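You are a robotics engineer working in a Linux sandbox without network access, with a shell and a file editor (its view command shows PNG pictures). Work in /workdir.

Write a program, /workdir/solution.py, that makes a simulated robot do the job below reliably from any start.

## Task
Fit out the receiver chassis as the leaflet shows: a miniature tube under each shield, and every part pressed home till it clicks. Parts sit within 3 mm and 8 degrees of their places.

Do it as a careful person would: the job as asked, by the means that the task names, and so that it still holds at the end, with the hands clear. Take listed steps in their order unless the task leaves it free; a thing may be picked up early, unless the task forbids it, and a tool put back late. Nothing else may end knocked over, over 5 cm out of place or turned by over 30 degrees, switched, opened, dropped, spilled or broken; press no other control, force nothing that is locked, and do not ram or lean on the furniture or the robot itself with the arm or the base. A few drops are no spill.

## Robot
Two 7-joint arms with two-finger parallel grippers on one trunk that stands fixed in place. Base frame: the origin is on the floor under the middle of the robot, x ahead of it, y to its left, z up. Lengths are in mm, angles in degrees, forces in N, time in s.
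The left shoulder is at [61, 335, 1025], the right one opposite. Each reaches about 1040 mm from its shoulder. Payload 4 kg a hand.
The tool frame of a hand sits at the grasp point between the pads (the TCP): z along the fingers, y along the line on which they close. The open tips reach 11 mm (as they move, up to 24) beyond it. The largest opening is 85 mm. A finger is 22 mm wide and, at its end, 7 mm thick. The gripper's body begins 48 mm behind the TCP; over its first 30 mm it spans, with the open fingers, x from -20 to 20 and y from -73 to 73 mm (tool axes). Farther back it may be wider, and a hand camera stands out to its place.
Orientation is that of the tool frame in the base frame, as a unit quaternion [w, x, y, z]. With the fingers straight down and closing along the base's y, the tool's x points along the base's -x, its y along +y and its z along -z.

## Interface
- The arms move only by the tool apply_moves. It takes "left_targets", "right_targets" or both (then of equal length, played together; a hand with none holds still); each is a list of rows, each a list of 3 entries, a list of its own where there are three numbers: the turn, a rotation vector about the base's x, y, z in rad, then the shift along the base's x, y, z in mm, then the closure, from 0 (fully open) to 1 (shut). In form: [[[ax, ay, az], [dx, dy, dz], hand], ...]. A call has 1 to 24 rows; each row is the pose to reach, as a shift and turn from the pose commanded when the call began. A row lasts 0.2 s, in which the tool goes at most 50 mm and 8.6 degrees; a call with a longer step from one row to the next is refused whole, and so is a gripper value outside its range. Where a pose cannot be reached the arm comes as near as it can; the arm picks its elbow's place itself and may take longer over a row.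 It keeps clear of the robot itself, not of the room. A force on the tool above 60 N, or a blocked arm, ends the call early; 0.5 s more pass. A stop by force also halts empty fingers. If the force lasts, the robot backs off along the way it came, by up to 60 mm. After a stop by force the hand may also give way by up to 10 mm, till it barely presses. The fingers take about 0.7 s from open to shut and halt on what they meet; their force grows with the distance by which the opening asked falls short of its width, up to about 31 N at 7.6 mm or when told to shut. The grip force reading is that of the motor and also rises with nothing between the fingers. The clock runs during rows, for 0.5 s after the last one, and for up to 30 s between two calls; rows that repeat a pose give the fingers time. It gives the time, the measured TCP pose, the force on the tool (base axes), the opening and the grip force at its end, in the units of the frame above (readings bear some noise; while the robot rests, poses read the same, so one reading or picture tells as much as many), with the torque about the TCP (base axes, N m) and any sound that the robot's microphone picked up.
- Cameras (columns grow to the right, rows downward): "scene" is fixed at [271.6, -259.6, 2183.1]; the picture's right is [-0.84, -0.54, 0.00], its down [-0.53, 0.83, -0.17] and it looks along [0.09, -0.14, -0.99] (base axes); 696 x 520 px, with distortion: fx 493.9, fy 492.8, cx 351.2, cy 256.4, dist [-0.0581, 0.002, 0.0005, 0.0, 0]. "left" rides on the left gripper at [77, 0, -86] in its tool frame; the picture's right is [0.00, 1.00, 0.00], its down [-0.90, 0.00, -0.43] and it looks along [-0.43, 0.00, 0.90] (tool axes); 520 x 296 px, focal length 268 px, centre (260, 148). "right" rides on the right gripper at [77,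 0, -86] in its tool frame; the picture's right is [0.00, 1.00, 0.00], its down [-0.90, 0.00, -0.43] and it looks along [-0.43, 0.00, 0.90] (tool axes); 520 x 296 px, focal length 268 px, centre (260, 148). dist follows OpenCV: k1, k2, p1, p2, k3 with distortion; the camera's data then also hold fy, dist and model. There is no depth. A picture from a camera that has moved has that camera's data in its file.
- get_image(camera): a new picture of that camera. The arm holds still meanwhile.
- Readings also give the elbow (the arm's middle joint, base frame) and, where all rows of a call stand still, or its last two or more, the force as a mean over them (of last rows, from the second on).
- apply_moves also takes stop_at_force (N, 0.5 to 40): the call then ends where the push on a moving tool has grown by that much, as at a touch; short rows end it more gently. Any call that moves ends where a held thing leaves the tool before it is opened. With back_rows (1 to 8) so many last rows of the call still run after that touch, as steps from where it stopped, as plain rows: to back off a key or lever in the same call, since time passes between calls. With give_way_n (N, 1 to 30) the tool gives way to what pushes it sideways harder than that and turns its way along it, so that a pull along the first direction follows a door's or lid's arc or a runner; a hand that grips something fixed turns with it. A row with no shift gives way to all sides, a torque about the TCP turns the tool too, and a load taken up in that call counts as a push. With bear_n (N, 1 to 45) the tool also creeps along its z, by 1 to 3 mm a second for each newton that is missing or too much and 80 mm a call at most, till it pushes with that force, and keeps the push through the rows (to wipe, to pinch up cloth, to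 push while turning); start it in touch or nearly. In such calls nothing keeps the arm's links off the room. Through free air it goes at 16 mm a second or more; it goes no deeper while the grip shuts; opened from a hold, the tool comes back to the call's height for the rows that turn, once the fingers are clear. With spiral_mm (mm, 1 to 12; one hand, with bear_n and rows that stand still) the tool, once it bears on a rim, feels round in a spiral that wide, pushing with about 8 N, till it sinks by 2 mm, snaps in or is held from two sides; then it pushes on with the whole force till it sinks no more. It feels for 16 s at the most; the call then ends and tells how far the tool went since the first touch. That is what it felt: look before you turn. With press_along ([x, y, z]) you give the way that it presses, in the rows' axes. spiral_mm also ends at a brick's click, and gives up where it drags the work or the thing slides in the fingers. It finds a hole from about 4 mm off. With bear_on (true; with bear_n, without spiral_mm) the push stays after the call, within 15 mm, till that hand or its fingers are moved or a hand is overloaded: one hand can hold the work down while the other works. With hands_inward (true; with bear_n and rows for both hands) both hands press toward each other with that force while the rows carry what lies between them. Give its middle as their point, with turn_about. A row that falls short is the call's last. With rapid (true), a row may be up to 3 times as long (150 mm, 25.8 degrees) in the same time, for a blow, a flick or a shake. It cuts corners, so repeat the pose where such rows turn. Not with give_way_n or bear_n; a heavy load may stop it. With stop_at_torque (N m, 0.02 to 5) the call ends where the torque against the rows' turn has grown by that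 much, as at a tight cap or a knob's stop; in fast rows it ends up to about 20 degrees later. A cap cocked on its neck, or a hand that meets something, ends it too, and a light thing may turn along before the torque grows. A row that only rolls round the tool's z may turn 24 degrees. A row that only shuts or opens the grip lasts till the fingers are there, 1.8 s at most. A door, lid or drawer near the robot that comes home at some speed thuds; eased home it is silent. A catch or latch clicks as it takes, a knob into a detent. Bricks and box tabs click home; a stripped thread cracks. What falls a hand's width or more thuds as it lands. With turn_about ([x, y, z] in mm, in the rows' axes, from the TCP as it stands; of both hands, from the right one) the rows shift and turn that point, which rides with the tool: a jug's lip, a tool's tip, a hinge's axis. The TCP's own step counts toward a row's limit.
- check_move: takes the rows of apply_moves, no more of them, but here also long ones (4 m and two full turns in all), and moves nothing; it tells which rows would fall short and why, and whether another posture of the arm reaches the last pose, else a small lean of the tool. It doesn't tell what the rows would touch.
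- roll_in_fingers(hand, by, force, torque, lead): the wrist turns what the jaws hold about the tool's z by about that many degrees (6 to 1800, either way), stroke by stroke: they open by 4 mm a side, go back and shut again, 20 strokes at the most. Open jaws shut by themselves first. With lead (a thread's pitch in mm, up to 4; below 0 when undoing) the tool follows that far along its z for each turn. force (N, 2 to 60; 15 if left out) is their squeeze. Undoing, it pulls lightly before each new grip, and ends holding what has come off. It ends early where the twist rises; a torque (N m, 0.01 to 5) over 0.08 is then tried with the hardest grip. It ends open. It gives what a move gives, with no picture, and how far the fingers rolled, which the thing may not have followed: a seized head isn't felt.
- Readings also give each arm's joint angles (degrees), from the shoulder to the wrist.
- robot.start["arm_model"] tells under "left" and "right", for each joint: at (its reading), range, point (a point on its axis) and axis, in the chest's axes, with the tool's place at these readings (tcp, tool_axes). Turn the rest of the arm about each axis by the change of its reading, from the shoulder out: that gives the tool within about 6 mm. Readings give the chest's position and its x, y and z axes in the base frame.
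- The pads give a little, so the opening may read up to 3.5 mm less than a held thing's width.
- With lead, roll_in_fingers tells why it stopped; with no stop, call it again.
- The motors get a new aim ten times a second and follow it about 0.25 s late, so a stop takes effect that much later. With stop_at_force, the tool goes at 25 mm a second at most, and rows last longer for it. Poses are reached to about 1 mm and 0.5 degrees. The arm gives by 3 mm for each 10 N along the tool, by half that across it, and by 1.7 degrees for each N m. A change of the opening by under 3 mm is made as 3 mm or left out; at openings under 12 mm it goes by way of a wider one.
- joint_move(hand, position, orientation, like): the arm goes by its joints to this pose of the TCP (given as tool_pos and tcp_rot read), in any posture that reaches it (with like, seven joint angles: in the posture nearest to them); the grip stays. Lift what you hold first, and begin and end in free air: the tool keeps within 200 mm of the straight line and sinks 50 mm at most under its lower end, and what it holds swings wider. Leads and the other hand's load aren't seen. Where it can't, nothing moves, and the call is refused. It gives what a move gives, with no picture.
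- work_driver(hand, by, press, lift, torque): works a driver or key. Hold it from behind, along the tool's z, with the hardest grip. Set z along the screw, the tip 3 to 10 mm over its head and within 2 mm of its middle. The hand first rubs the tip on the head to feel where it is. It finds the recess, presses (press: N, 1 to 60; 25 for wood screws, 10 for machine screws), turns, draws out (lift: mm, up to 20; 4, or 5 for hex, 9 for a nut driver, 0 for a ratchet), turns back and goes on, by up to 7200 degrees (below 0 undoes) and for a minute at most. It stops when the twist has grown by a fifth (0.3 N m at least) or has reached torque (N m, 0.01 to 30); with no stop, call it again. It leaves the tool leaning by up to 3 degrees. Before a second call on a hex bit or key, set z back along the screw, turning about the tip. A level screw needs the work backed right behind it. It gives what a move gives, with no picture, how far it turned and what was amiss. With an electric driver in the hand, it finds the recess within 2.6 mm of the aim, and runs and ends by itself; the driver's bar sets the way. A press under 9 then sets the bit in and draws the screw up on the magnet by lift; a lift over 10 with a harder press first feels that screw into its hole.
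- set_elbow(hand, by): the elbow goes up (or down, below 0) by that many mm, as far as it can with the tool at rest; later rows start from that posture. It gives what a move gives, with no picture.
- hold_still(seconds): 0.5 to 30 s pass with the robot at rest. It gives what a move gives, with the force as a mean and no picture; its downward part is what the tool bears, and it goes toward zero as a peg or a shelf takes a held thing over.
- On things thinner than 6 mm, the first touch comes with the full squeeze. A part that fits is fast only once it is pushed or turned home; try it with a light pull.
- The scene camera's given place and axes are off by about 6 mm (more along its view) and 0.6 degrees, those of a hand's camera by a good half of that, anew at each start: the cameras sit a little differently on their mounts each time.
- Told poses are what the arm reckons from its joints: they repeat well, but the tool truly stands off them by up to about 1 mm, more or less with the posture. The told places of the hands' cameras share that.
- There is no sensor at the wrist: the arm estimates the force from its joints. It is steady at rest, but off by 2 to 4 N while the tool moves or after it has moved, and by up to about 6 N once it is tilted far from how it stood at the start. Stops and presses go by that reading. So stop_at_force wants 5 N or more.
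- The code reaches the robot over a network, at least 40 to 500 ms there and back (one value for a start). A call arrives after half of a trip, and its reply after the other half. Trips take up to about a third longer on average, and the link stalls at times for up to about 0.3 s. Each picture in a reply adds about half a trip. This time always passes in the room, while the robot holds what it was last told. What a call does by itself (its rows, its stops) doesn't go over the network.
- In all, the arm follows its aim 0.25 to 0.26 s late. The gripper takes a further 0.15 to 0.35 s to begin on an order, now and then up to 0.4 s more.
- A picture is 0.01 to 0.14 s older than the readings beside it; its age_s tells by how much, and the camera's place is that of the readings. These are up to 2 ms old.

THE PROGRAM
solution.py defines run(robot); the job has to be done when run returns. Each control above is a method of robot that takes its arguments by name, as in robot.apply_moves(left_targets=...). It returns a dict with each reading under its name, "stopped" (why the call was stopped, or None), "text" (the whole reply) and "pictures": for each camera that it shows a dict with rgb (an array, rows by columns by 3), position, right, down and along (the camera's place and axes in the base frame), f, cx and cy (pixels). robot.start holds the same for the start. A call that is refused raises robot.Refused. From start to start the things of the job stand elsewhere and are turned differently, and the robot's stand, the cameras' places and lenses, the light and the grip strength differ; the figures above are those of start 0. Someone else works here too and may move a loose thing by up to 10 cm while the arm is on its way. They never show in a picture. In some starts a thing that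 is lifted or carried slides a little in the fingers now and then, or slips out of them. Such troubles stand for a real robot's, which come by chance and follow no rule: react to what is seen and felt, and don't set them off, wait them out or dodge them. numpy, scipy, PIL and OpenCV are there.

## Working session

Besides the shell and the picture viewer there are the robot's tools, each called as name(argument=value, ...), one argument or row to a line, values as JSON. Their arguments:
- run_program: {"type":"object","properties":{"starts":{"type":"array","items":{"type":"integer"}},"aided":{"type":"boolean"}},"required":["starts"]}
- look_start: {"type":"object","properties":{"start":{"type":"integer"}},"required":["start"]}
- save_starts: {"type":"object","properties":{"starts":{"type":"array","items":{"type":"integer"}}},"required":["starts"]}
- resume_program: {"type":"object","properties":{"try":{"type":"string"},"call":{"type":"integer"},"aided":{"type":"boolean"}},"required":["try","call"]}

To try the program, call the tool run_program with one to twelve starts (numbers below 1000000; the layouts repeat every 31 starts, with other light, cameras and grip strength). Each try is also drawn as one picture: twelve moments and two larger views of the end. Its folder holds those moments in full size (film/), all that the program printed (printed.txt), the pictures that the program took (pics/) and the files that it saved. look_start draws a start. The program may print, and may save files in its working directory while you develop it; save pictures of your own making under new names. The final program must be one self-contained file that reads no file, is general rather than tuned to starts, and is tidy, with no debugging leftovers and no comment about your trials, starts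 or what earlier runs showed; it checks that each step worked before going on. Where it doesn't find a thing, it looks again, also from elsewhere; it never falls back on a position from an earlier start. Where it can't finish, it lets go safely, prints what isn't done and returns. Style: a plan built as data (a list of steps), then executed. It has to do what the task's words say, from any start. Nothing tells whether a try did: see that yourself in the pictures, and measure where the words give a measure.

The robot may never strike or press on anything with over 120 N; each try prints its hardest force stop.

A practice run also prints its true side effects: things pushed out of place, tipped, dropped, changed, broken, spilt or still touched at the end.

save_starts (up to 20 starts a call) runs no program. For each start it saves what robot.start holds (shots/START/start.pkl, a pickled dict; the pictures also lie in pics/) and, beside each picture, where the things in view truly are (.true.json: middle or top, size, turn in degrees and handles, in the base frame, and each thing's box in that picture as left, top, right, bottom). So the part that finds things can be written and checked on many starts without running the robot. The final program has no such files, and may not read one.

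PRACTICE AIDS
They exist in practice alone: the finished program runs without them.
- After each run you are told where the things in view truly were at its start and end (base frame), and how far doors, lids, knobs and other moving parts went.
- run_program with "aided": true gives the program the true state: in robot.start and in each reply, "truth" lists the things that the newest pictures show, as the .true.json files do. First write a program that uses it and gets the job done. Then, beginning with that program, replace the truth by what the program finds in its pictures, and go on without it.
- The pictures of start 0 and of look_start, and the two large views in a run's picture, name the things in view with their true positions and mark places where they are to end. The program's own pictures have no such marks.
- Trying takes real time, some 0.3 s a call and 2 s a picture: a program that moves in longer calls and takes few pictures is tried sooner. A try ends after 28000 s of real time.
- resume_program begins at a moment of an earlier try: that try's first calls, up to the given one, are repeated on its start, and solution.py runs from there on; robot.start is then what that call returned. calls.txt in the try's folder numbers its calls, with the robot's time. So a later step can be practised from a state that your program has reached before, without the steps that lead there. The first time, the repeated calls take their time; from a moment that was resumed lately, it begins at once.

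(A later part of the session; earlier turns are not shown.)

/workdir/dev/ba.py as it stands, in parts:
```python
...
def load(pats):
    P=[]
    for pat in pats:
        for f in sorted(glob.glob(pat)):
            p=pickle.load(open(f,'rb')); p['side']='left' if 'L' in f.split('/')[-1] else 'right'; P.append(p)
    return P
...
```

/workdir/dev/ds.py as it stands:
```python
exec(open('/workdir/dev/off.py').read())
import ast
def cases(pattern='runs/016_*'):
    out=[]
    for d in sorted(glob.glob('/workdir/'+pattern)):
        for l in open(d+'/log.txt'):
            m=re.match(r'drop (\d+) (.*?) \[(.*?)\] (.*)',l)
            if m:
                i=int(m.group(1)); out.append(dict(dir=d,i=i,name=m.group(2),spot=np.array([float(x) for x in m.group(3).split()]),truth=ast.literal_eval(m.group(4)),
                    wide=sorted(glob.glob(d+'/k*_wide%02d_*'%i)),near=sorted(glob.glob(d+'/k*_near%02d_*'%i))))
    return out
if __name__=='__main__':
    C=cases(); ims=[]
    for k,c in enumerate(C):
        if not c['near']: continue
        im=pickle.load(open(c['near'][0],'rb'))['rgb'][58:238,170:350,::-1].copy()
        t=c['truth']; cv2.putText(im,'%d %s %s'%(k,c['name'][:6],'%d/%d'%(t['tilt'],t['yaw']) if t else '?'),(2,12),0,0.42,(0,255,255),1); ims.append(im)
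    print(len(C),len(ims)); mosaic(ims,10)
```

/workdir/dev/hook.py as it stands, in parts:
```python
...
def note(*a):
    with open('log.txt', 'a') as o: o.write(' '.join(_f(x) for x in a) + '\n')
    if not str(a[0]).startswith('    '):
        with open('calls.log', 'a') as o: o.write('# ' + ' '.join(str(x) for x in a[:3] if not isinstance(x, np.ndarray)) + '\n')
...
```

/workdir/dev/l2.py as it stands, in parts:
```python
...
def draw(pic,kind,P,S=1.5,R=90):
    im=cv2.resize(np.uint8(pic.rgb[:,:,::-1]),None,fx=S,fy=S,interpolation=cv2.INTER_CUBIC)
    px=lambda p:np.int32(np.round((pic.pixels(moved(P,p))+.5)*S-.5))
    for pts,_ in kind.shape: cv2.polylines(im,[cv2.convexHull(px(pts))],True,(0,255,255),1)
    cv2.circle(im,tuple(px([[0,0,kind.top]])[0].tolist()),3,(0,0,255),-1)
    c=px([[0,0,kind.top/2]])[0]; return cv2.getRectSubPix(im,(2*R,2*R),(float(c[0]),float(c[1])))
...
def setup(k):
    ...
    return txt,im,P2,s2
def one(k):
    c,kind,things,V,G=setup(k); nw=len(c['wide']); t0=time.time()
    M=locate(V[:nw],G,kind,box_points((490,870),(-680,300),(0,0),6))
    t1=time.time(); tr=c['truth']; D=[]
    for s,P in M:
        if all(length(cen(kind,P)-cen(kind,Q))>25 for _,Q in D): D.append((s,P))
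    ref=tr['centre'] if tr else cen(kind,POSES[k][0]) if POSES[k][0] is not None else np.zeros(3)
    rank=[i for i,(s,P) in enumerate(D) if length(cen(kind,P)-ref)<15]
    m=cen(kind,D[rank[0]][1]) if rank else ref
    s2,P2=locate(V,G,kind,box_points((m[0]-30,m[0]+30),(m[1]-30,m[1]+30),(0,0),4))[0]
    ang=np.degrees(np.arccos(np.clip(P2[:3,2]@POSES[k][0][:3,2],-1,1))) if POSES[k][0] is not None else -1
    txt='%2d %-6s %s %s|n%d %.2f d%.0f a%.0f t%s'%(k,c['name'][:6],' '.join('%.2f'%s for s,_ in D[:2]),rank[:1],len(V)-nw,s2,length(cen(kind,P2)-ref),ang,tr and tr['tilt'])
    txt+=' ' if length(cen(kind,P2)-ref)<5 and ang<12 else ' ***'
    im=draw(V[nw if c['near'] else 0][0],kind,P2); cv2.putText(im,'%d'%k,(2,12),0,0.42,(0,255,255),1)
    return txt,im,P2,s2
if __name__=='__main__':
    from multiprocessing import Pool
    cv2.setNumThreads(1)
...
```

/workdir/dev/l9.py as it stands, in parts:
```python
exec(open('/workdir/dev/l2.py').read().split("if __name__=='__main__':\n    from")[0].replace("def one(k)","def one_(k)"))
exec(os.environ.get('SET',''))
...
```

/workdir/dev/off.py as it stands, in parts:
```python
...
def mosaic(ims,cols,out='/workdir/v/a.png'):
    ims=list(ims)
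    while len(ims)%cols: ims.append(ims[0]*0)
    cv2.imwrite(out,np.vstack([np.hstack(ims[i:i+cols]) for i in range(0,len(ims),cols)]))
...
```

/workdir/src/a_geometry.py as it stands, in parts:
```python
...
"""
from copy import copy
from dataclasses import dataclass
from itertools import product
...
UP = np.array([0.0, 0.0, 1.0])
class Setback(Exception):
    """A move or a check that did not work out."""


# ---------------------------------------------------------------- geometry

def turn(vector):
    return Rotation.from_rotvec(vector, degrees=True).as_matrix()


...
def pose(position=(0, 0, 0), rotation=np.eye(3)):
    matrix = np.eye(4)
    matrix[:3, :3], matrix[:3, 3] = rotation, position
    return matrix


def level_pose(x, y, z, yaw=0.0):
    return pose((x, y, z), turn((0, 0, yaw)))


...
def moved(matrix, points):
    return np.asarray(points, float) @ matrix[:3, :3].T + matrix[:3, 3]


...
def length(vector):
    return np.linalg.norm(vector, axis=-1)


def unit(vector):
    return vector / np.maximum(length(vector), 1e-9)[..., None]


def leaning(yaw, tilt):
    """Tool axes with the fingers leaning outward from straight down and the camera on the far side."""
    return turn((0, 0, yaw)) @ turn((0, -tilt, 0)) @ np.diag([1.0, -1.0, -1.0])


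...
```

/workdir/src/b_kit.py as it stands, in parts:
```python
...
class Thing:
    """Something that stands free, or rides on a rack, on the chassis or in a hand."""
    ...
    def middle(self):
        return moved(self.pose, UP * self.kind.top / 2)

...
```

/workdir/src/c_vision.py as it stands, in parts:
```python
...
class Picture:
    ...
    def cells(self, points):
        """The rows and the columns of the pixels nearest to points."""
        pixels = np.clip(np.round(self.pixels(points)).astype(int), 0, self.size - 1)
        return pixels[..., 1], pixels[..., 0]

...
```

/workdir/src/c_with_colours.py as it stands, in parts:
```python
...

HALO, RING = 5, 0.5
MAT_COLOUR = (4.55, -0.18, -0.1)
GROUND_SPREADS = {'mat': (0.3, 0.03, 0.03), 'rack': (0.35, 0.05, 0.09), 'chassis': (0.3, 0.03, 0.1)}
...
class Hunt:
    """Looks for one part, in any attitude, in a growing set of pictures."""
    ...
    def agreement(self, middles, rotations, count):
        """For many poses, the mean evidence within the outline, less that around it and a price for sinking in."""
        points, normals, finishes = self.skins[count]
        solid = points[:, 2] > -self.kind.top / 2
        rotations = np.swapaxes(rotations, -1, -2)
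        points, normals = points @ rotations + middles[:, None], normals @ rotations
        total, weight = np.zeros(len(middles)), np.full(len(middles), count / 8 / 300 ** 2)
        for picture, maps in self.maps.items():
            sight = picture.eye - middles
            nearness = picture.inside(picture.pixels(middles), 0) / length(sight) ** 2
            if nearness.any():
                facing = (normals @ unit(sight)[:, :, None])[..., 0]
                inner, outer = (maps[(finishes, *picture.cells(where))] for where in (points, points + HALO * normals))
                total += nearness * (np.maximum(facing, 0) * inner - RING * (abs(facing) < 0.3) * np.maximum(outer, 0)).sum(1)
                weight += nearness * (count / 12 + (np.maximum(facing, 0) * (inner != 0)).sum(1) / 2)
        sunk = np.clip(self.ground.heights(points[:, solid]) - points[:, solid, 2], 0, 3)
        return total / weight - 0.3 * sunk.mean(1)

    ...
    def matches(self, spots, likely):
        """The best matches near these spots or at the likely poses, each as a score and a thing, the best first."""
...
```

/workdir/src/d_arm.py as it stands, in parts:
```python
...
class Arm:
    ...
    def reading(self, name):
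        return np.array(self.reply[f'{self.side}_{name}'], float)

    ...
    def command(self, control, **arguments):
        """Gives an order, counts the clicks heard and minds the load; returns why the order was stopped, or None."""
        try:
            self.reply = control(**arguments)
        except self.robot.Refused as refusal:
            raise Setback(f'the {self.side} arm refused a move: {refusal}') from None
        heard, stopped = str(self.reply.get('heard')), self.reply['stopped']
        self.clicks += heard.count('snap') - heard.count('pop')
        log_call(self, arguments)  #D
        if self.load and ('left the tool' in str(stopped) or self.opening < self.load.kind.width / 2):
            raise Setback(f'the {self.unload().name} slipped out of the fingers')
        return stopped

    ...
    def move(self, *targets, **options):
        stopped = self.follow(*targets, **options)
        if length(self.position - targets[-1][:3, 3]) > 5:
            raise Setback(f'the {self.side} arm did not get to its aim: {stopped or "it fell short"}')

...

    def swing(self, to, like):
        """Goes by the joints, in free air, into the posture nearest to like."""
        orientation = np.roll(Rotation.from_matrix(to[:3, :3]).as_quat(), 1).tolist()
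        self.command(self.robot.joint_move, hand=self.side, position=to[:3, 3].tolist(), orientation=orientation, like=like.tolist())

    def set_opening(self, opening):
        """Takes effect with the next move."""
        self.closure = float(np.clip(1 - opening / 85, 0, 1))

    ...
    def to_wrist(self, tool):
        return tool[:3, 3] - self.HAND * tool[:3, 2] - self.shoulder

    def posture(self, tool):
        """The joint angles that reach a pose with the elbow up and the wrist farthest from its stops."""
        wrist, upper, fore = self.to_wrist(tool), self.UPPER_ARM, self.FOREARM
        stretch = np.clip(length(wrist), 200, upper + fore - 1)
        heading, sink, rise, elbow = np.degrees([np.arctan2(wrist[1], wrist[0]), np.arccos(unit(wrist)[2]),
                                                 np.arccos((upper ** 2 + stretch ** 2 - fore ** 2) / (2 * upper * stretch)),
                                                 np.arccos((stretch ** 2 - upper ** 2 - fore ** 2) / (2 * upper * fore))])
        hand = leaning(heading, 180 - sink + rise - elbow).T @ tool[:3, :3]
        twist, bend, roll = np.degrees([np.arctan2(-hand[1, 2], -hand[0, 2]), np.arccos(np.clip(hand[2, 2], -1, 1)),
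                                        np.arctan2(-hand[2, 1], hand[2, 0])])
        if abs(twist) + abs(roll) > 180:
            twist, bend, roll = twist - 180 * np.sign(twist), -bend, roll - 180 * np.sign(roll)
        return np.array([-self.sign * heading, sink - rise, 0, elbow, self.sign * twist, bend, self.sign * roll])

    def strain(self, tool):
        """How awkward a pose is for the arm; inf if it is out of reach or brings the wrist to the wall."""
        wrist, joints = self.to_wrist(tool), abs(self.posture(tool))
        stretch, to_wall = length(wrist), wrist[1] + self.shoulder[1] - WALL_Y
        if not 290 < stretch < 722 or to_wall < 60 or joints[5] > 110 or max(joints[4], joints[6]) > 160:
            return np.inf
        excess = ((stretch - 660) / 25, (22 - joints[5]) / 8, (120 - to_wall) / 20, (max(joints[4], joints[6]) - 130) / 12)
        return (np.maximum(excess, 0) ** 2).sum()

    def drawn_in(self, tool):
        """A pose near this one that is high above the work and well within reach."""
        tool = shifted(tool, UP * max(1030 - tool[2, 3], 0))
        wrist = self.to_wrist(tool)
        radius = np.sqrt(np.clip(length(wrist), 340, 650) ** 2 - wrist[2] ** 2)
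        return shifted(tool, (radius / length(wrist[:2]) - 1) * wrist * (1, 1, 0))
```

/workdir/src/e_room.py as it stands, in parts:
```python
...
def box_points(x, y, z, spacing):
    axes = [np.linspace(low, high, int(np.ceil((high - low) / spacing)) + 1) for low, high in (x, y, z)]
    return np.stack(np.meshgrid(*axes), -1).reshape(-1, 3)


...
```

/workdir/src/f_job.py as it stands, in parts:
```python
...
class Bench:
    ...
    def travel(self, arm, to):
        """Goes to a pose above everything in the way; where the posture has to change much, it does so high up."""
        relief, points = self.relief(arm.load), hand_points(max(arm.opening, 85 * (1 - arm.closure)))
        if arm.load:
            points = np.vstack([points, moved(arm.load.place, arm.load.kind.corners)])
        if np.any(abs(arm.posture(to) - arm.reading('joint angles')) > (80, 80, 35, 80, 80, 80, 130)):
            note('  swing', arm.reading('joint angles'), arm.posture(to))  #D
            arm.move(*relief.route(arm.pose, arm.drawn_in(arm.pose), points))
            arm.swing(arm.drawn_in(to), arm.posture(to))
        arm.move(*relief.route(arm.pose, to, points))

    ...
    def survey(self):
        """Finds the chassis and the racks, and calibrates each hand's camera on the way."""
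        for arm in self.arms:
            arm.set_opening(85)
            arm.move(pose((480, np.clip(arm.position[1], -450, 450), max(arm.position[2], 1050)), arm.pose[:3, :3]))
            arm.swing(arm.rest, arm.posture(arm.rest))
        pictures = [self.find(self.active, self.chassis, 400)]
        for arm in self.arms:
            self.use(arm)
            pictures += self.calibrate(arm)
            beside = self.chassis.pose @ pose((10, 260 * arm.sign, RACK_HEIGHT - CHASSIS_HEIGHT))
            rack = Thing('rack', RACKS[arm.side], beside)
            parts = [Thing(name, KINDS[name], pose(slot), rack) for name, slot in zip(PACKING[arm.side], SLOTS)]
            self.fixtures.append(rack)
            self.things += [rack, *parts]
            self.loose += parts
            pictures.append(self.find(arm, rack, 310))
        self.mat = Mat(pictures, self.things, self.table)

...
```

```bash
cd /workdir && python3 - <<'E'
import re
p='src/c_with_colours.py'; s=open(p).read()
s=s.replace("HALO, RING = 5, 0.5\n","")
s=s.replace('''        """For many poses, the mean evidence within the outline, less that around it and a price for sinking in."""''','''        """For many poses, the mean evidence within the outline, less a price for sinking into the ground."""''')
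s=s.replace('''                facing = (normals @ unit(sight)[:, :, None])[..., 0]
                inner, outer = (maps[(finishes, *picture.cells(where))] for where in (points, points + HALO * normals))
                total += nearness * (np.maximum(facing, 0) * inner - RING * (abs(facing) < 0.3) * np.maximum(outer, 0)).sum(1)
                weight += nearness * (count / 12 + (np.maximum(facing, 0) * (inner != 0)).sum(1) / 2)
''','''                facing = np.maximum(normals @ unit(sight)[:, :, None], 0)[..., 0]
                values = maps[(finishes, *picture.cells(points))]
                total += nearness * (facing * values).sum(1)
                weight += nearness * (count / 12 + (facing * (values != 0)).sum(1) / 2)
''')
open(p,'w').write(s)
E
cat > dev/l10.py <<'E'
exec(open('/workdir/dev/l2.py').read().split("if __name__=='__main__':\n    from")[0].replace("def one(k)","def one_(k)"))
ims=[]
for k in map(int,sys.argv[1:]):
    c,kind,things,V,G=setup(k); P=POSES[k][0]; nw=len(c['wide'])
    h=Hunt(Thing(c['name'],kind,P),things,None,G); h.maps=dict(V); ref=moved(P,UP*kind.top/2)
    M=h.matches(box_points((490,870),(-680,320),(0,0),6),[])
    print(k,c['name'],c['truth'],'ref',ref,P[:3,2],h.agreement(ref[None],P[:3,:3],2000),[(round(s,2),t.middle.round(),t.pose[:3,2].round(1)) for s,t in M[:3]])
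    for pic,_ in V[-4:]:
        ims.append(draw(pic,kind,P,2,110))
mosaic(ims,4)
E
OMP_NUM_THREADS=1 python3 dev/l10.py 16 44 15 59
```

```text
16 red can {'name': 'red coil can', 'centre': [717.0, -147.0, 803.0], 'size': [22.0, 22.0, 60.0], 'yaw': -98.0, 'tilt': 90, 'foot_top_z': [792.0, 814.0]} ref [ 720.97 -147.47  803.  ] [ 0.99 -0.12  0.  ] [0.16] [(np.float64(0.15), array([661.,  20., 773.]), array([-0.4, -0.1,  0.9])), (np.float64(0.14), array([661.,  21., 751.]), array([-1. , -0.2, -0. ])), (np.float64(0.04), array([678.,  23., 751.]), array([ 1., -0.,  0.]))]
44 shield {'name': 'tube shield', 'centre': [625.0, 11.0, 782.0], 'size': [26.0, 25.0, 56.0], 'yaw': -87.0, 'tilt': 23, 'foot_top_z': [751.0, 813.0]} ref [625.  11. 782.] [-0.   -0.39  0.92] [0.17] [(np.float64(0.31), array([637.,   9., 753.]), array([-1.,  0.,  0.])), (np.float64(0.25), array([628.,   7., 753.]), array([ 1.,  0., -0.])), (np.float64(0.23), array([629.,   4., 768.]), array([ 0., -0.,  1.]))]
15 shield {'name': 'tube shield', 'centre': [655.0, 44.0, 772.0], 'size': [26.0, 25.0, 56.0], 'yaw': 135.0, 'tilt': 105, 'foot_top_z': [749.0, 796.0]} ref [655.  44. 772.] [ 0.23  0.94 -0.26] [0.37] [(np.float64(0.64), array([659.,  23., 753.]), array([-1. , -0.1,  0. ])), (np.float64(0.58), array([661.,  21., 753.]), array([1. , 0.2, 0. ])), (np.float64(0.5), array([655.,  20., 771.]), array([ 0.4, -0. ,  0.9]))]
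59 capacitor {'name': 'filter capacitor', 'centre': [679.0, -188.0, 811.0], 'size': [34.0, 34.0, 82.0], 'yaw': -55.0, 'tilt': 87, 'foot_top_z': [785.0, 838.0]} ref [ 674.29 -191.7   811.31] [-0.79 -0.62  0.05] [0.65] [(np.float64(0.72), array([ 674., -188.,  805.]), array([-0.8, -0.6,  0. ])), (np.float64(0.69), array([ 673., -191.,  815.]), array([-0.8, -0.6,  0. ])), (np.float64(0.48), array([ 667., -194.,  805.]), array([0.8, 0.6, 0. ]))]
```

View /workdir/v/a.png

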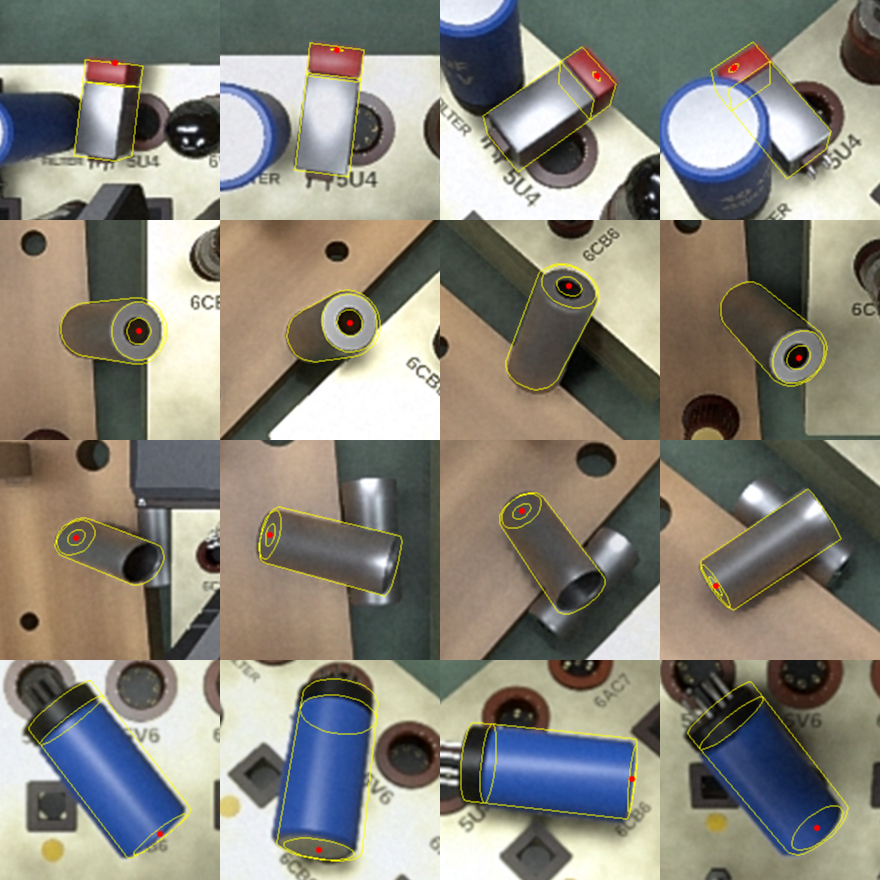

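```bash
cd /workdir && python3 - <<'E'
p='src/d_arm.py'; s=open(p).read()
old=s[s.index("    def posture(self, tool):"):s.index("    def strain(self, tool):")]
new='''    def postures(self, tool):
        """The two sets of joint angles that reach a pose with the elbow up; the first has the wrist farther from its stops."""
        wrist, upper, fore = self.to_wrist(tool), self.UPPER_ARM, self.FOREARM
        stretch = np.clip(length(wrist), 200, upper + fore - 1)
        heading, sink, rise, elbow = np.degrees([np.arctan2(wrist[1], wrist[0]), np.arccos(unit(wrist)[2]),
                                                 np.arccos((upper ** 2 + stretch ** 2 - fore ** 2) / (2 * upper * stretch)),
                                                 np.arccos((stretch ** 2 - upper ** 2 - fore ** 2) / (2 * upper * fore))])
        hand = leaning(heading, 180 - sink + rise - elbow).T @ tool[:3, :3]
        twist, bend, roll = np.degrees([np.arctan2(-hand[1, 2], -hand[0, 2]), np.arccos(np.clip(hand[2, 2], -1, 1)),
                                        np.arctan2(-hand[2, 1], hand[2, 0])])
        wrists = [(twist, bend, roll), (twist - np.copysign(180, twist), -bend, roll - np.copysign(180, roll))]
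        return np.array([(-self.sign * heading, sink - rise, 0, elbow, self.sign * twist, bend, self.sign * roll)
                         for twist, bend, roll in sorted(wrists, key=lambda wrist: abs(wrist[0]) + abs(wrist[2]))])

    def glides_to(self, tool):
        """Whether a pose can be reached in a posture like the present one."""
        postures = self.postures(tool)
        near = np.all(abs(postures - self.reading('joint angles')) < (100, 80, 60, 90, 100, 100, 140), axis=1)
        return np.any(near & (abs(postures[:, [4, 6]]).max(1) < 160))

'''
s=s.replace(old,new)
s=s.replace("abs(self.posture(tool))","abs(self.postures(tool)[0])")
old=s[s.index("    def swing(self, to, like):"):s.index("    def set_opening")]
new='''    def swing(self, to, like):
        """Goes by the joints, in free air, into the posture that suits the pose like; stays put if there is no way."""
        orientation = np.roll(Rotation.from_matrix(to[:3, :3]).as_quat(), 1).tolist()
        with suppress(Refusal):
            self.command(self.robot.joint_move, hand=self.side, position=to[:3, 3].tolist(), orientation=orientation,
                         like=self.postures(like)[0].tolist())

'''
s=s.replace(old,new)
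s=s.replace("raise Setback(f'the {self.side} arm refused a move: {refusal}') from None","note('refused', refusal)  #D\n            raise Refusal(f'the {self.side} arm refused a move: {refusal}') from None")
open(p,'w').write(s)
p='src/a_geometry.py'; s=open(p).read()
s=s.replace("from copy import copy\n","from contextlib import suppress\nfrom copy import copy\n")
s=s.replace('''    """A move or a check that did not work out."""
''','''    """A move or a check that did not work out."""


class Refusal(Setback):
    """A move that the robot would not begin."""
''')
open(p,'w').write(s)
p='src/f_job.py'; s=open(p).read()
s=s.replace('''        if np.any(abs(arm.posture(to) - arm.reading('joint angles')) > (80, 80, 35, 80, 80, 80, 130)):
            note('  swing', arm.reading('joint angles'), arm.posture(to))  #D''','''        if not arm.glides_to(to):
            note('  swing', arm.reading('joint angles'), arm.postures(to))  #D''')
s=s.replace("arm.swing(arm.drawn_in(to), arm.posture(to))","arm.swing(arm.drawn_in(to), to)")
s=s.replace("arm.swing(arm.rest, arm.posture(arm.rest))","arm.swing(arm.rest, arm.rest)\n            arm.move(arm.rest)")
open(p,'w').write(s)
E
grep -n "posture(" src/*.py; dev/build.sh dev/e10.py
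```

```text
1311 solution.py
```

run_program(
  starts=[0,1,2,3],
  aided=true,
)

```text
start 0: the program ran to its end; ended at 1507 s after 802 calls; force stops 0; side effects: none; picture: runs/018_start0/film.png
truly, at the start (base frame, mm): filter capacitor middle [782.0, -393.0, 784.0], turned -92.0 degrees; tall glass tube middle [802.0, 130.0, 793.0], turned -93.0 degrees; short glass tube middle [780.0, -443.0, 782.0], turned -92.0 degrees; black metal tube middle [799.0, 80.0, 776.0], turned -93.0 degrees; red metal tube middle [747.0, 83.0, 776.0], turned -93.0 degrees; miniature tube middle [646.0, 138.0, 775.0], turned -93.0 degrees; tube shield middle [643.0, 88.0, 783.0], turned -93.0 degrees; miniature tube middle [695.0, 85.0, 775.0], turned -93.0 degrees; tube shield middle [698.0, 135.0, 783.0], turned -93.0 degrees; miniature tube middle [624.0, -436.0, 775.0], turned -92.0 degrees; tube shield middle [626.0, -386.0, 783.0], turned -92.0 degrees; miniature tube middle [678.0, -388.0, 775.0], turned -92.0 degrees; tube shield middle [676.0, -438.0, 783.0], turned -92.0 degrees; red coil can middle [730.0, -391.0, 777.0], turned -92.0 degrees; yellow coil can middle [750.0, 132.0, 777.0], turned -93.0 degrees; green coil can middle [728.0, -441.0, 777.0], turned -92.0 degrees
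truly, at the end (base frame, mm): filter capacitor middle [712.0, -113.0, 821.0], turned -44.0 degrees; tall glass tube middle [712.0, -160.0, 830.0], turned -90.0 degrees; short glass tube middle [712.0, -207.0, 819.0], turned -90.0 degrees; black metal tube middle [712.0, -253.0, 813.0], turned 25.0 degrees; red metal tube middle [712.0, -299.0, 813.0], turned -90.0 degrees; miniature tube middle [656.0, -121.0, 815.0], turned -113.0 degrees; tube shield middle [617.0, 10.0, 753.0], turned 96.0 degrees; miniature tube middle [656.0, -33.0, 815.0], turned -90.0 degrees; tube shield middle [656.0, -121.0, 816.0], turned -90.0 degrees; miniature tube middle [656.0, -297.0, 816.0], turned -79.0 degrees; tube shield middle [656.0, -209.0, 816.0], turned -90.0 degrees; miniature tube middle [656.0, -209.0, 815.0], turned -90.0 degrees; tube shield middle [656.0, -297.0, 817.0], turned -162.0 degrees; red coil can middle [656.0, -77.0, 813.0], turned -91.0 degrees; yellow coil can middle [656.0, -165.0, 813.0], turned -90.0 degrees; green coil can middle [571.0, -621.0, 751.0], turned 120.0 degrees
capac+ black+ minia+ shiel FAIL there is no room for the hand shiel+ green FAIL the right arm did not get to its aim: it knob+ 15

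start 1: the program ran to its end; ended at 1340 s after 772 calls; force stops 0; side effects: none; picture: runs/018_start1/film.png
truly, at the start (base frame, mm): filter capacitor middle [785.0, -427.0, 784.0], turned -94.0 degrees; tall glass tube middle [785.0, 93.0, 793.0], turned -102.0 degrees; short glass tube middle [781.0, -477.0, 782.0], turned -94.0 degrees; black metal tube middle [774.0, 44.0, 776.0], turned -102.0 degrees; red metal tube middle [723.0, 55.0, 776.0], turned -102.0 degrees; miniature tube middle [632.0, 126.0, 775.0], turned -102.0 degrees; tube shield middle [621.0, 78.0, 783.0], turned -102.0 degrees; miniature tube middle [672.0, 66.0, 775.0], turned -102.0 degrees; tube shield middle [683.0, 115.0, 783.0], turned -102.0 degrees; miniature tube middle [626.0, -465.0, 775.0], turned -94.0 degrees; tube shield middle [629.0, -415.0, 783.0], turned -94.0 degrees; miniature tube middle [681.0, -419.0, 775.0], turned -94.0 degrees; tube shield middle [678.0, -469.0, 783.0], turned -94.0 degrees; red coil can middle [733.0, -423.0, 777.0], turned -94.0 degrees; yellow coil can middle [734.0, 104.0, 777.0], turned -102.0 degrees; green coil can middle [729.0, -473.0, 777.0], turned -94.0 degrees
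truly, at the end (base frame, mm): filter capacitor middle [712.0, -113.0, 821.0], turned -91.0 degrees; tall glass tube middle [712.0, -160.0, 830.0], turned -78.0 degrees; short glass tube middle [712.0, -207.0, 819.0], turned -90.0 degrees; black metal tube middle [712.0, -253.0, 813.0], turned -90.0 degrees; red metal tube middle [712.0, -299.0, 813.0], turned 60.0 degrees; miniature tube middle [656.0, -121.0, 815.0], turned -91.0 degrees; tube shield middle [656.0, -33.0, 816.0], turned -91.0 degrees; miniature tube middle [656.0, -33.0, 815.0], turned -90.0 degrees; tube shield middle [670.0, 9.0, 768.0], turned -91.0 degrees; miniature tube middle [656.0, -297.0, 815.0], turned -90.0 degrees; tube shield middle [656.0, -209.0, 816.0], turned -90.0 degrees; miniature tube middle [641.0, -372.0, 749.0], turned 73.0 degrees; tube shield middle [656.0, -297.0, 816.0], turned -90.0 degrees; red coil can middle [697.0, -438.0, 785.0], turned -30.0 degrees; yellow coil can middle [734.0, 104.0, 777.0], turned -102.0 degrees; green coil can middle [729.0, -473.0, 777.0], turned -94.0 degrees
tall + red t+ minia FAIL there is no room for the hand shiel FAIL there is no room for the hand red c FAIL the right arm did not get to its aim: it yello FAIL the right arm did not get to its aim: it green FAIL the right arm did not get to its aim: it knob+ 14

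start 2: the program ran to its end; ended at 1803 s after 806 calls; force stops 0; side effects: none; picture: runs/018_start2/film.png
truly, at the start (base frame, mm): filter capacitor middle [749.0, -386.0, 784.0], turned -78.0 degrees; tall glass tube middle [759.0, 138.0, 793.0], turned -85.0 degrees; short glass tube middle [760.0, -435.0, 782.0], turned -78.0 degrees; black metal tube middle [763.0, 88.0, 776.0], turned -85.0 degrees; red metal tube middle [711.0, 83.0, 776.0], turned -85.0 degrees; miniature tube middle [603.0, 124.0, 775.0], turned -85.0 degrees; tube shield middle [607.0, 75.0, 783.0], turned -85.0 degrees; miniature tube middle [659.0, 79.0, 775.0], turned -85.0 degrees; tube shield middle [655.0, 129.0, 783.0], turned -85.0 degrees; miniature tube middle [607.0, -468.0, 775.0], turned -78.0 degrees; tube shield middle [597.0, -419.0, 783.0], turned -78.0 degrees; miniature tube middle [647.0, -408.0, 775.0], turned -78.0 degrees; tube shield middle [658.0, -457.0, 783.0], turned -78.0 degrees; red coil can middle [698.0, -397.0, 777.0], turned -78.0 degrees; yellow coil can middle [707.0, 133.0, 777.0], turned -85.0 degrees; green coil can middle [709.0, -446.0, 777.0], turned -78.0 degrees
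truly, at the end (base frame, mm): filter capacitor middle [712.0, -113.0, 821.0], turned -95.0 degrees; tall glass tube middle [712.0, -160.0, 830.0], turned -90.0 degrees; short glass tube middle [774.0, -260.0, 756.0], turned 180.0 degrees; black metal tube middle [712.0, -253.0, 813.0], turned -90.0 degrees; red metal tube middle [712.0, -299.0, 813.0], turned -90.0 degrees; tube shield middle [656.0, -33.0, 816.0], turned -90.0 degrees; miniature tube middle [624.0, -56.0, 797.0], turned 47.0 degrees; tube shield middle [656.0, -121.0, 816.0], turned -90.0 degrees; miniature tube middle [656.0, -297.0, 815.0], turned 165.0 degrees; tube shield middle [656.0, -209.0, 816.0], turned -159.0 degrees; miniature tube middle [656.0, -209.0, 815.0], turned -90.0 degrees; tube shield middle [656.0, -297.0, 816.0], turned -90.0 degrees; red coil can middle [656.0, -77.0, 813.0], turned -90.0 degrees; yellow coil can middle [633.0, -168.0, 801.0], turned -27.0 degrees; green coil can middle [656.0, -253.0, 813.0], turned -90.0 degrees; fluted knob middle [602.0, -255.0, 802.0], turned -90.0 degrees
short FAIL there is no room for the hand minia FAIL there is no room for the hand minia+ shiel+ yello FAIL there is no room for the hand knob+ 16

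start 3: the program ran to its end; ended at 1459 s after 744 calls; force stops 0; side effects: none; picture: runs/018_start3/film.png
truly, at the start (base frame, mm): filter capacitor middle [771.0, -397.0, 784.0], turned -71.0 degrees; tall glass tube middle [758.0, 125.0, 793.0], turned -86.0 degrees; short glass tube middle [788.0, -444.0, 782.0], turned -71.0 degrees; black metal tube middle [761.0, 75.0, 776.0], turned -86.0 degrees; red metal tube middle [710.0, 71.0, 776.0], turned -86.0 degrees; miniature tube middle [602.0, 114.0, 775.0], turned -86.0 degrees; tube shield middle [606.0, 64.0, 783.0], turned -86.0 degrees; miniature tube middle [658.0, 68.0, 775.0], turned -86.0 degrees; tube shield middle [654.0, 118.0, 783.0], turned -86.0 degrees; miniature tube middle [641.0, -496.0, 775.0], turned -71.0 degrees; tube shield middle [624.0, -448.0, 783.0], turned -71.0 degrees; miniature tube middle [673.0, -431.0, 775.0], turned -71.0 degrees; tube shield middle [690.0, -478.0, 783.0], turned -71.0 degrees; red coil can middle [722.0, -414.0, 777.0], turned -71.0 degrees; yellow coil can middle [706.0, 121.0, 777.0], turned -86.0 degrees; green coil can middle [739.0, -461.0, 777.0], turned -71.0 degrees
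truly, at the end (base frame, mm): filter capacitor middle [712.0, -113.0, 821.0], turned -90.0 degrees; tall glass tube middle [712.0, -160.0, 830.0], turned -89.0 degrees; short glass tube middle [712.0, -207.0, 819.0], turned -77.0 degrees; black metal tube middle [712.0, -253.0, 813.0], turned -90.0 degrees; red metal tube middle [712.0, -299.0, 813.0], turned -91.0 degrees; miniature tube middle [656.0, -121.0, 815.0], turned -91.0 degrees; tube shield middle [656.0, -33.0, 816.0], turned -90.0 degrees; miniature tube middle [594.0, 7.0, 749.0], turned -99.0 degrees; tube shield middle [656.0, -121.0, 816.0], turned -90.0 degrees; miniature tube middle [656.0, -297.0, 815.0], turned -155.0 degrees; tube shield middle [656.0, -209.0, 816.0], turned -179.0 degrees; miniature tube middle [656.0, -209.0, 815.0], turned -90.0 degrees; tube shield middle [656.0, -297.0, 816.0], turned -90.0 degrees; red coil can middle [656.0, -77.0, 813.0], turned -90.0 degrees; yellow coil can middle [643.0, 7.0, 759.0], turned -89.0 degrees; green coil can middle [656.0, -253.0, 813.0], turned -90.0 degrees
short+ minia FAIL there is no room for the hand minia+ shiel+ yello FAIL there is no room for the hand knob+ 17
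```

```bash
cd /workdir && for s in 0 1; do echo == $s; grep -E 'SETBACK|^seek|judged|stand up|!!|FAIL|rest|down|refused' runs/018_start$s/log.txt | awk '/^seek/{print substr($0,1,95);next}{print substr($0,1,150)}' | uniq | awk '/no room/{n++; if(n>1) skip=1} /DROPPED|FAIL/{n=0;skip=0} !skip' ; done
```

```text
== 0
SETBACK capacitor DROPPED
seek capacitor [750.5 -270.6 759.5] 0.98 [808.8 -261.3 756.4] [-0.0 1.0 0.0] 0.66 [809.0 -253.8
  judged [0.8 -1.3 -1.6] tilt 90.00 true 90
stand up capacitor right 11.90 [1.0 -0.3 -0.0] [0.3 0.0 -1.0]
  rest 2.44 [608.0 -112.9 838.9]
  down True [-0.1 -0.4 -1.1] [48.2 73.8 -7.0 95.1 -79.0 -94.7 12.1]
seek capacitor [619.9 -120.4 808.0] 0.67 [618.4 -120.5 834.7] [-0.0 0.0 1.0] -0.12 [751.4 -541.
  judged [-0.6 -0.5 -0.3] tilt 0.00 true 0
      !! 260.60 None thud
SETBACK black tube DROPPED
seek black tube [760.8 -68.8 759.3] 0.83 [777.9 34.4 761.3] [-0.1 1.0 0.3] 0.69 [777.6 25.9 754
seek black tube [777.9 34.4 759.3] 0.75 [777.3 25.8 754.8] [-0.0 -1.0 0.0] 0.73 [775.7 26.8 770
  judged [0.5 1.8 -6.2] tilt 90.00 true 74
stand up black tube left 44.13 [1.0 0.3 0.2] [0.3 -0.2 -1.0]
  rest 97.35 [640.1 219.9 771.9]
  down True [-0.5 -0.1 0.0] [4.7 61.6 -12.2 58.1 9.3 70.9 -15.2]
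seek black tube [639.6 219.9 759.3] 1.00 [654.3 217.6 754.8] [1.0 -0.0 -0.0] 0.68 [643.9 217.5 
  judged [0.3 -1.3 -0.2] tilt 90.00 true 94
stand up black tube left 2.37 [1.0 0.0 -0.2] [-0.2 0.0 -1.0]
  rest 2.03 [660.0 214.7 784.8]
refused it found no way there; nothing moved
  down True [0.4 -0.6 1.3] [-28.3 87.0 -27.9 53.3 -44.6 81.6 132.0]
seek black tube [660.3 199.4 759.3] 0.84 [660.1 201.6 778.3] [0.0 -0.0 1.0] 0.53 [659.7 201.8 7
  judged [0.1 -0.4 -0.7] tilt 0.00 true 0
      !! 503.90 None thud
SETBACK miniature tube DROPPED
seek miniature tube [651.7 -7.1 759.4] 0.78 [647.0 35.8 769.9] [-0.0 -0.0 1.0] 0.46 [646.2 35.9
  judged [1.0 -1.2 -0.6] tilt 0.00 true 0
SETBACK shield DROPPED
seek shield [654.6 -3.8 758.8] 0.72 [616.3 7.7 751.4] [1.0 0.1 0.0] 0.70 [613.4 7.5 751.4] [-1.
  judged [-0.7 -2.3 -1.6] tilt 90.00 true 90
SETBACK shield there is no room for the hand
seek shield [616.3 7.7 758.8] 0.71 [617.4 6.6 751.4] [1.0 0.1 -0.0] 0.69 [616.3 5.4 751.4] [-1.
  judged [0.4 -3.4 -1.6] tilt 90.00 true 90
FAIL shield there is no room for the hand
      !! 859.00 None thud
SETBACK shield DROPPED
seek shield [663.9 -357.5 759.5] 0.42 [666.5 -345.5 774.2] [0.0 0.4 0.9] 0.36 [666.1 -339.6 771
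  judged [-0.5 -1.5 -2.8] tilt 25.00 true 23
stand up shield right 2.24 [0.6 0.0 -0.8] [0.0 0.3 -1.0]
  rest 0.54 [634.8 -391.3 799.0]
refused it found no way there; nothing moved
  down True [0.5 -0.7 -2.2] [40.8 57.6 46.6 99.3 1.0 21.4 -76.5]
seek shield [640.5 -400.7 774.0] 0.25 [640.7 -401.2 782.0] [0.0 0.0 1.0] -0.09 [697.7 -184.4 81
  judged [-0.3 -0.2 -1.0] tilt 0.00 true 0
SETBACK green can DROPPED
seek green can [662.1 -267.0 808.0] 0.13 [701.1 -275.3 820.9] [0.4 0.2 0.9] 0.07 [698.2 -278.6 
seek green can [600.0 -260.0 808.0] 0.19 [690.8 -283.8 840.6] [0.6 0.6 0.5] 0.09 [695.3 -279.7 
  judged [-1.8 2.0 -13.6] tilt 57.62 true 70
stand up green can right 26.78 [0.9 0.0 -0.5] [0.1 -0.1 -1.0]
      !! 1088.40 None pop, pop
  rest 0.88 [610.9 -263.8 850.3]
refused it found no way there; nothing moved
  down True [-0.1 -0.4 -2.5] [58.0 60.4 38.4 93.3 38.7 46.5 -125.1]
seek green can [619.6 -280.3 808.0] 0.28 [612.1 -308.7 799.1] [0.6 -0.8 0.0] -0.01 [692.7 -84.9
  judged [-0.5 -0.6 0.1] tilt 90.00 true 90
stand up green can right 48.12 [0.9 0.0 0.3] [0.2 -0.3 -0.9]
  rest 103.32 [601.1 -539.2 767.4]
  down True [0.3 0.2 0.6] [-3.9 65.3 25.7 55.5 -8.5 76.1 -128.6]
seek green can [600.3 -539.7 759.4] 0.58 [600.0 -539.8 750.5] [-0.9 -0.5 -0.0] 0.22 [600.6 -538
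  judged [-0.5 0.1 -0.5] tilt 90.00 true 90
stand up green can right 6.24 [1.0 0.0 -0.0] [0.0 0.0 -1.0]
SETBACK green can the fingers did not close on the green can
seek green can [600.0 -539.8 759.4] 0.16 [565.1 -624.6 750.5] [-0.9 -0.5 -0.0] 0.06 [559.4 -623
seek green can [565.1 -624.6 759.4] 0.25 [565.7 -623.6 750.5] [-0.9 -0.5 0.0] 0.09 [578.5 -611.
  judged [-1.9 -0.6 -0.5] tilt 90.00 true 90
stand up green can right 13.99 [1.0 0.0 -0.0] [-0.0 -0.0 -1.0]
SETBACK green can the right arm did not get to its aim: stopped in row 4 (right hand): the force on the tool changed by as much as was asked; the comm
SETBACK green can the right arm did not get to its aim: it fell short
refused it found no way there; nothing moved
SETBACK green can the right arm did not get to its aim: it fell short
FAIL green can the right arm did not get to its aim: it fell short
SETBACK knob DROPPED
seek knob [600.1 -194.9 808.0] 0.32 [595.7 -81.8 814.0] [-0.1 -0.0 1.0] 0.24 [594.8 -84.5 802.6
seek knob [595.7 -81.8 808.0] 0.40 [595.8 -81.9 816.5] [-0.1 -0.1 1.0] 0.29 [594.5 -85.6 802.6]
stand up knob left 3.49 [0.4 0.2 -0.9] [0.5 0.3 -0.8]
  rest 4.78 [596.1 -113.1 815.1]
  down True [-0.2 -0.2 -1.1] [21.1 52.6 -23.1 82.6 12.1 20.1 18.6]
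seek knob [599.8 -120.2 808.0] 0.57 [599.0 -118.7 797.8] [-0.0 -0.0 1.0] 0.20 [599.3 -117.9 797
== 1
SETBACK tall tube DROPPED
seek tall tube [753.9 -11.8 759.8] 0.69 [871.0 -78.9 756.7] [0.3 -1.0 -0.0] 0.56 [869.6 -72.9 7
seek tall tube [871.0 -78.9 759.8] 0.76 [873.2 -78.2 756.7] [0.3 -1.0 -0.0] 0.58 [873.1 -73.0 7
  judged [2.3 0.5 -1.3] tilt 90.00 true 90
stand up tall tube right 31.98 [0.9 0.5 -0.0] [0.5 0.2 -0.9]
  rest 2.91 [600.9 -208.9 848.6]
refused it found no way there; nothing moved
  down True [0.5 -0.1 -0.3] [30.7 74.2 -19.4 109.7 113.8 108.6 -175.2]
seek tall tube [620.5 -220.2 808.0] 0.50 [620.9 -220.8 844.0] [-0.0 0.0 1.0] 0.29 [628.2 -232.1
  judged [-1.1 0.2 0.0] tilt 0.00 true 0
      !! 290.90 None thud
SETBACK red tube DROPPED
seek red tube [719.0 -63.6 808.0] 0.67 [718.0 36.9 769.5] [0.1 1.0 -0.0] 0.39 [717.7 35.3 773.5
seek red tube [718.0 36.9 774.0] 0.86 [718.1 36.9 769.5] [0.1 1.0 -0.0] 0.52 [717.9 36.2 774.2]
  judged [-1.5 -2.1 1.5] tilt 90.00 true 90
stand up red tube left 7.05 [0.9 0.0 -0.3] [-0.0 -0.3 -0.9]
  rest 1.32 [619.9 -23.5 851.0]
refused it found no way there; nothing moved
  down True [0.5 0.6 -0.4] [-25.3 101.2 -92.4 77.9 42.3 41.7 65.9]
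seek red tube [620.5 -39.5 808.0] 0.57 [621.5 -39.8 827.0] [-0.0 0.0 1.0] 0.51 [622.7 -39.3 816
  judged [-1.5 0.2 -0.0] tilt 0.00 true 0
SETBACK miniature tube DROPPED
seek miniature tube [673.4 -350.6 759.2] 0.69 [637.5 -373.5 748.1] [-1.0 0.3 -0.0] 0.62 [647.4 
  judged [-0.2 -2.6 -0.9] tilt 90.00 true 90
SETBACK miniature tube there is no room for the hand
seek miniature tube [637.5 -373.5 759.2] 0.73 [637.3 -370.6 748.1] [-1.0 0.3 -0.0] 0.57 [647.5 
  judged [-0.3 0.4 -0.9] tilt 90.00 true 90
FAIL miniature tube there is no room for the hand
      !! 742.40 None thud
SETBACK shield DROPPED
seek shield [664.0 -47.5 808.0] 0.64 [667.4 8.4 767.4] [-0.0 -0.0 1.0] 0.58 [670.8 19.6 770.1] 
  judged [-2.6 -0.6 -0.6] tilt 0.00 true 0
SETBACK shield there is no room for the hand
seek shield [667.4 8.4 759.4] 0.66 [668.7 8.6 767.4] [-0.0 -0.0 1.0] 0.23 [674.7 9.8 752.0] [1.
  judged [-1.3 -0.4 -0.6] tilt 0.00 true 0
FAIL shield there is no room for the hand
SETBACK red can DROPPED
seek red can [694.8 -253.0 808.0] 0.64 [691.6 -383.2 763.5] [-0.5 -0.8 0.4] 0.25 [696.4 -368.9 
seek red can [691.6 -383.2 759.8] 0.71 [691.6 -383.7 762.5] [-0.5 -0.8 0.4] 0.24 [692.7 -370.3 
  judged [0.6 -0.7 0.8] tilt 65.51 true 68
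stand up red can right 8.87 [0.9 0.0 -0.3] [0.2 -0.2 -0.9]
  rest 0.40 [685.2 -431.5 810.2]
refused it found no way there; nothing moved
  down True [0.4 0.6 2.8] [56.1 110.2 89.6 119.4 25.3 -43.0 -130.1]
seek red can [700.5 -439.5 774.0] -0.11 [694.8 -150.9 820.9] [-0.3 0.3 0.9] -0.11 [702.2 -137.9
seek red can [600.0 -460.0 774.0] -0.11 [705.5 -179.5 799.1] [0.2 -1.0 0.0] -0.11 [702.6 -135.1
seek red can [780.0 -460.0 774.0] 0.29 [696.5 -437.5 788.0] [0.0 0.0 1.0] -0.11 [707.2 -177.4 7
  judged [-0.5 0.5 -1.0] tilt 0.00 true 0
SETBACK red can the right arm did not get to its aim: it fell short
FAIL red can the right arm did not get to its aim: it fell short
SETBACK yellow can the right arm did not get to its aim: it fell short
FAIL yellow can the right arm did not get to its aim: it fell short
SETBACK green can the right arm did not get to its aim: it fell short
refused it found no way there; nothing moved
SETBACK green can the right arm did not get to its aim: it fell short
refused it found no way there; nothing moved
SETBACK green can the right arm did not get to its aim: it fell short
refused it found no way there; nothing moved
SETBACK green can the right arm did not get to its aim: it fell short
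refused it found no way there; nothing moved
SETBACK green can the right arm did not get to its aim: it fell short
refused it found no way there; nothing moved
SETBACK green can the right arm did not get to its aim: it fell short
refused it found no way there; nothing moved
SETBACK green can the right arm did not get to its aim: it fell short
FAIL green can the right arm did not get to its aim: it fell short
SETBACK knob DROPPED
seek knob [590.9 -18.3 808.0] 0.74 [590.4 -10.3 797.9] [0.0 -0.0 1.0] 0.35 [593.7 -11.8 802.6] 
```

```bash
cd /workdir && for d in runs/012_start54 runs/015_start65; do echo == $d; ls $d | head -20 | tr '\n' ' '; grep -n -B4 -A3 -m1 -E 'left the tool|thud' $d/calls.log | cut -c1-260; done
cat > /tmp/fk.py <<'E'
exec(open('/workdir/dev/off.py').read())
def fk(j,sign,s3):
    T=pose((61,335*sign,1025)); Y=np.array([0,1.,0])
    for a,ax,l in zip(j,(-sign*UP,Y,s3*sign*UP,Y,sign*UP,Y,sign*UP),(0,0,420.8,0,314.5,0,309.5)):
        T=T@pose(UP*0,turn(a*ax))@pose(UP*l)
    return T@level_pose(0,0,0,180)
for s3 in (1,-1):
    for j,sg in (([8.1,16.5,-23.2,87.2,6.6,77.6,148.2],1),([-59.7,7.5,-8.1,103.5,1.2,69.2,-128.7],-1)):
        T=fk(j,sg,s3); print(s3,T[:3,3],Rotation.from_matrix(T[:3,:3]).as_quat())
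st=pickle.load(open(sorted(glob.glob('/workdir/shots/*/start.pkl'))[0],'rb'))
m=st['arm_model']['right']; print({k:(v if k!='joints' else [(x['range']) for x in v]) for k,v in m.items()} if isinstance(m,dict) else m)
E
python3 /tmp/fk.py
```

```text
== runs/012_start54
calls.log calls.txt film film.png k001_look_capacitor.pkl k002_grip_capacitor.pkl k003_fail_.pkl k004_over_.pkl k005_over_.pkl k006_look_talltube.pkl k007_grip_talltube.pkl k008_hover_talltube.pkl k009_look_shorttube.pkl k010_grip_shorttube.pkl k011_hover_shorttube.pkl k012_look_blacktube.pkl k013_grip_blacktube.pkl k014_hover_blacktube.pkl k015_look_redtube.pkl k016_grip_redtube.pkl 42-r t=70.7 n=7 {'stop_at_force': 8} p=[ 767.8 -398.7  828.4] op=41.2 gf=0.0 F=[-0.2 -1.8 -0.1] None None
43-r t=72.0 n=1 {} p=[ 767.8 -398.7  828.7] op=34.8 gf=24.1 F=[-0.1 -0.9  0.2] None None
44-#   gripped 34.8
45-r t=73.5 n=3 {} p=[ 768.1 -399.3  847.4] op=34.4 gf=23.1 F=[ 0.6 -1.3  1.5] None None
46:r t=76.3 n=11 {} p=[ 714.8 -151.4  895.6] op=0.0 gf=13.3 F=[-0.5 -0.8  0.1] stopped in row 10 (right hand): the held thing left the tool; the commanded pose is now the measured one None
47-      T filter capacitor c=[ 744. -127.  806.] tilt=80 yaw=79.0 rel=[ 5.3  0.2 97.2]
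48-# FAIL the right arm stopped: stopped in row 10 (right hand): the held thing left the tool; the commanded pose is now the measured one
49-r t=79.2 n=1 {} p=[ 714.7 -151.5  895.6] op=42.8 gf=0.1 F=[-0.5 -0.9  0. ] None None
== runs/015_start65
calls.log calls.txt film film.png k001_look_capacitor.pkl k002_hover_capacitor.pkl k003_look_talltube.pkl k004_hover_talltube.pkl k005_look_shorttube.pkl k006_hover_shorttube.pkl k007_look_blacktube.pkl k008_hover_blacktube.pkl k009_look_redtube.pkl k010_hover_redtube.pkl k011_look_miniaturetube.pkl k012_hover_miniaturetube.pkl k013_look_miniaturetube.pkl k014_hover_miniaturetube.pkl k015_look_miniaturetube.pkl k016_hover_miniaturetube.pkl 299-r t=365.6 n=1 {} p=[602.6  63.1 809.6] op=24.3 gf=43.5 F=[0.  0.3 0.6] None None
300-#   gripped 24.3
301-r t=366.7 n=1 {} p=[602.3  62.6 815.2] op=24.3 gf=43.9 F=[-0.1 -0.8 -1. ] None None
302-      T tube shield c=[605.  64. 789.] tilt=0 yaw=-86.0 rel=[-1.5 -0.3 26.3]
303:r t=368.7 n=7 {} p=[631.6   5.1 917.8] op=0.0 gf=34.5 F=[ 0.3 -0.1  0.4] stopped in row 5 (right hand): the held thing left the tool; the commanded pose is now the measured one thud
304-      T tube shield c=[630.  86. 767.] tilt=90 yaw=-50.0 rel=[ -1.1 -76.7 153. ]
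305-      T tube shield c=[657. 120. 783.] tilt=0 yaw=-82.0 rel=[ 38.1 -99.6 143.7]
306-# FAIL the right arm stopped: stopped in row 5 (right hand): the held thing left the tool; the commanded pose is now the measured one
1 [ 440.57  155.99 1051.7 ] [ 0.  1. -0.  0.]
1 [ 271.83 -611.29 1020.39] [-0.  1.  0. -0.]
-1 [ 458.45  467.93 1059.47] [-0.38  0.92  0.11  0.02]
-1 [ 186.99 -658.9  1020.62] [ 0.14  0.99 -0.01 -0.02]
{'at': [-59.72, 7.54, -8.09, 103.45, 1.19, 69.18, -128.7], 'range': [[-175.0, 175.0], [-126.0, 126.0], [-175.0, 175.0], [2.0, 145.0], [-175.0, 175.0], [-117.0, 117.0], [-175.0, 175.0]], 'point': [[60.0, -330.0, -128.4], [55.4, -332.7, 0.0], [63.8, -359.8, 208.6], [82.7, -379.6, 417.2], [209.5, -527.6, 343.0], [271.5, -604.7, 305.2], [271.4, -604.5, 137.7]], 'axis': [[0.0, 0.0, 1.0], [0.8635, 0.5043, 0.0], [-0.0662, 0.1133, -0.9914], [0.7845, 0.6198, 0.0185], [-0.5842, 0.7289, 0.3569], [0.7801, 0.6257, -0.0009], [0.0016, -0.0007, 1.0]], 'slides': [False, False, False, False, False, False, False], 'tcp': [271.1, -604.4, -4.3], 'tool_axes': [[-1.0, -0.0005, 0.0016], [-0.0005, 1.0, 0.0007], [-0.0016, 0.0007, -1.0]]}
```

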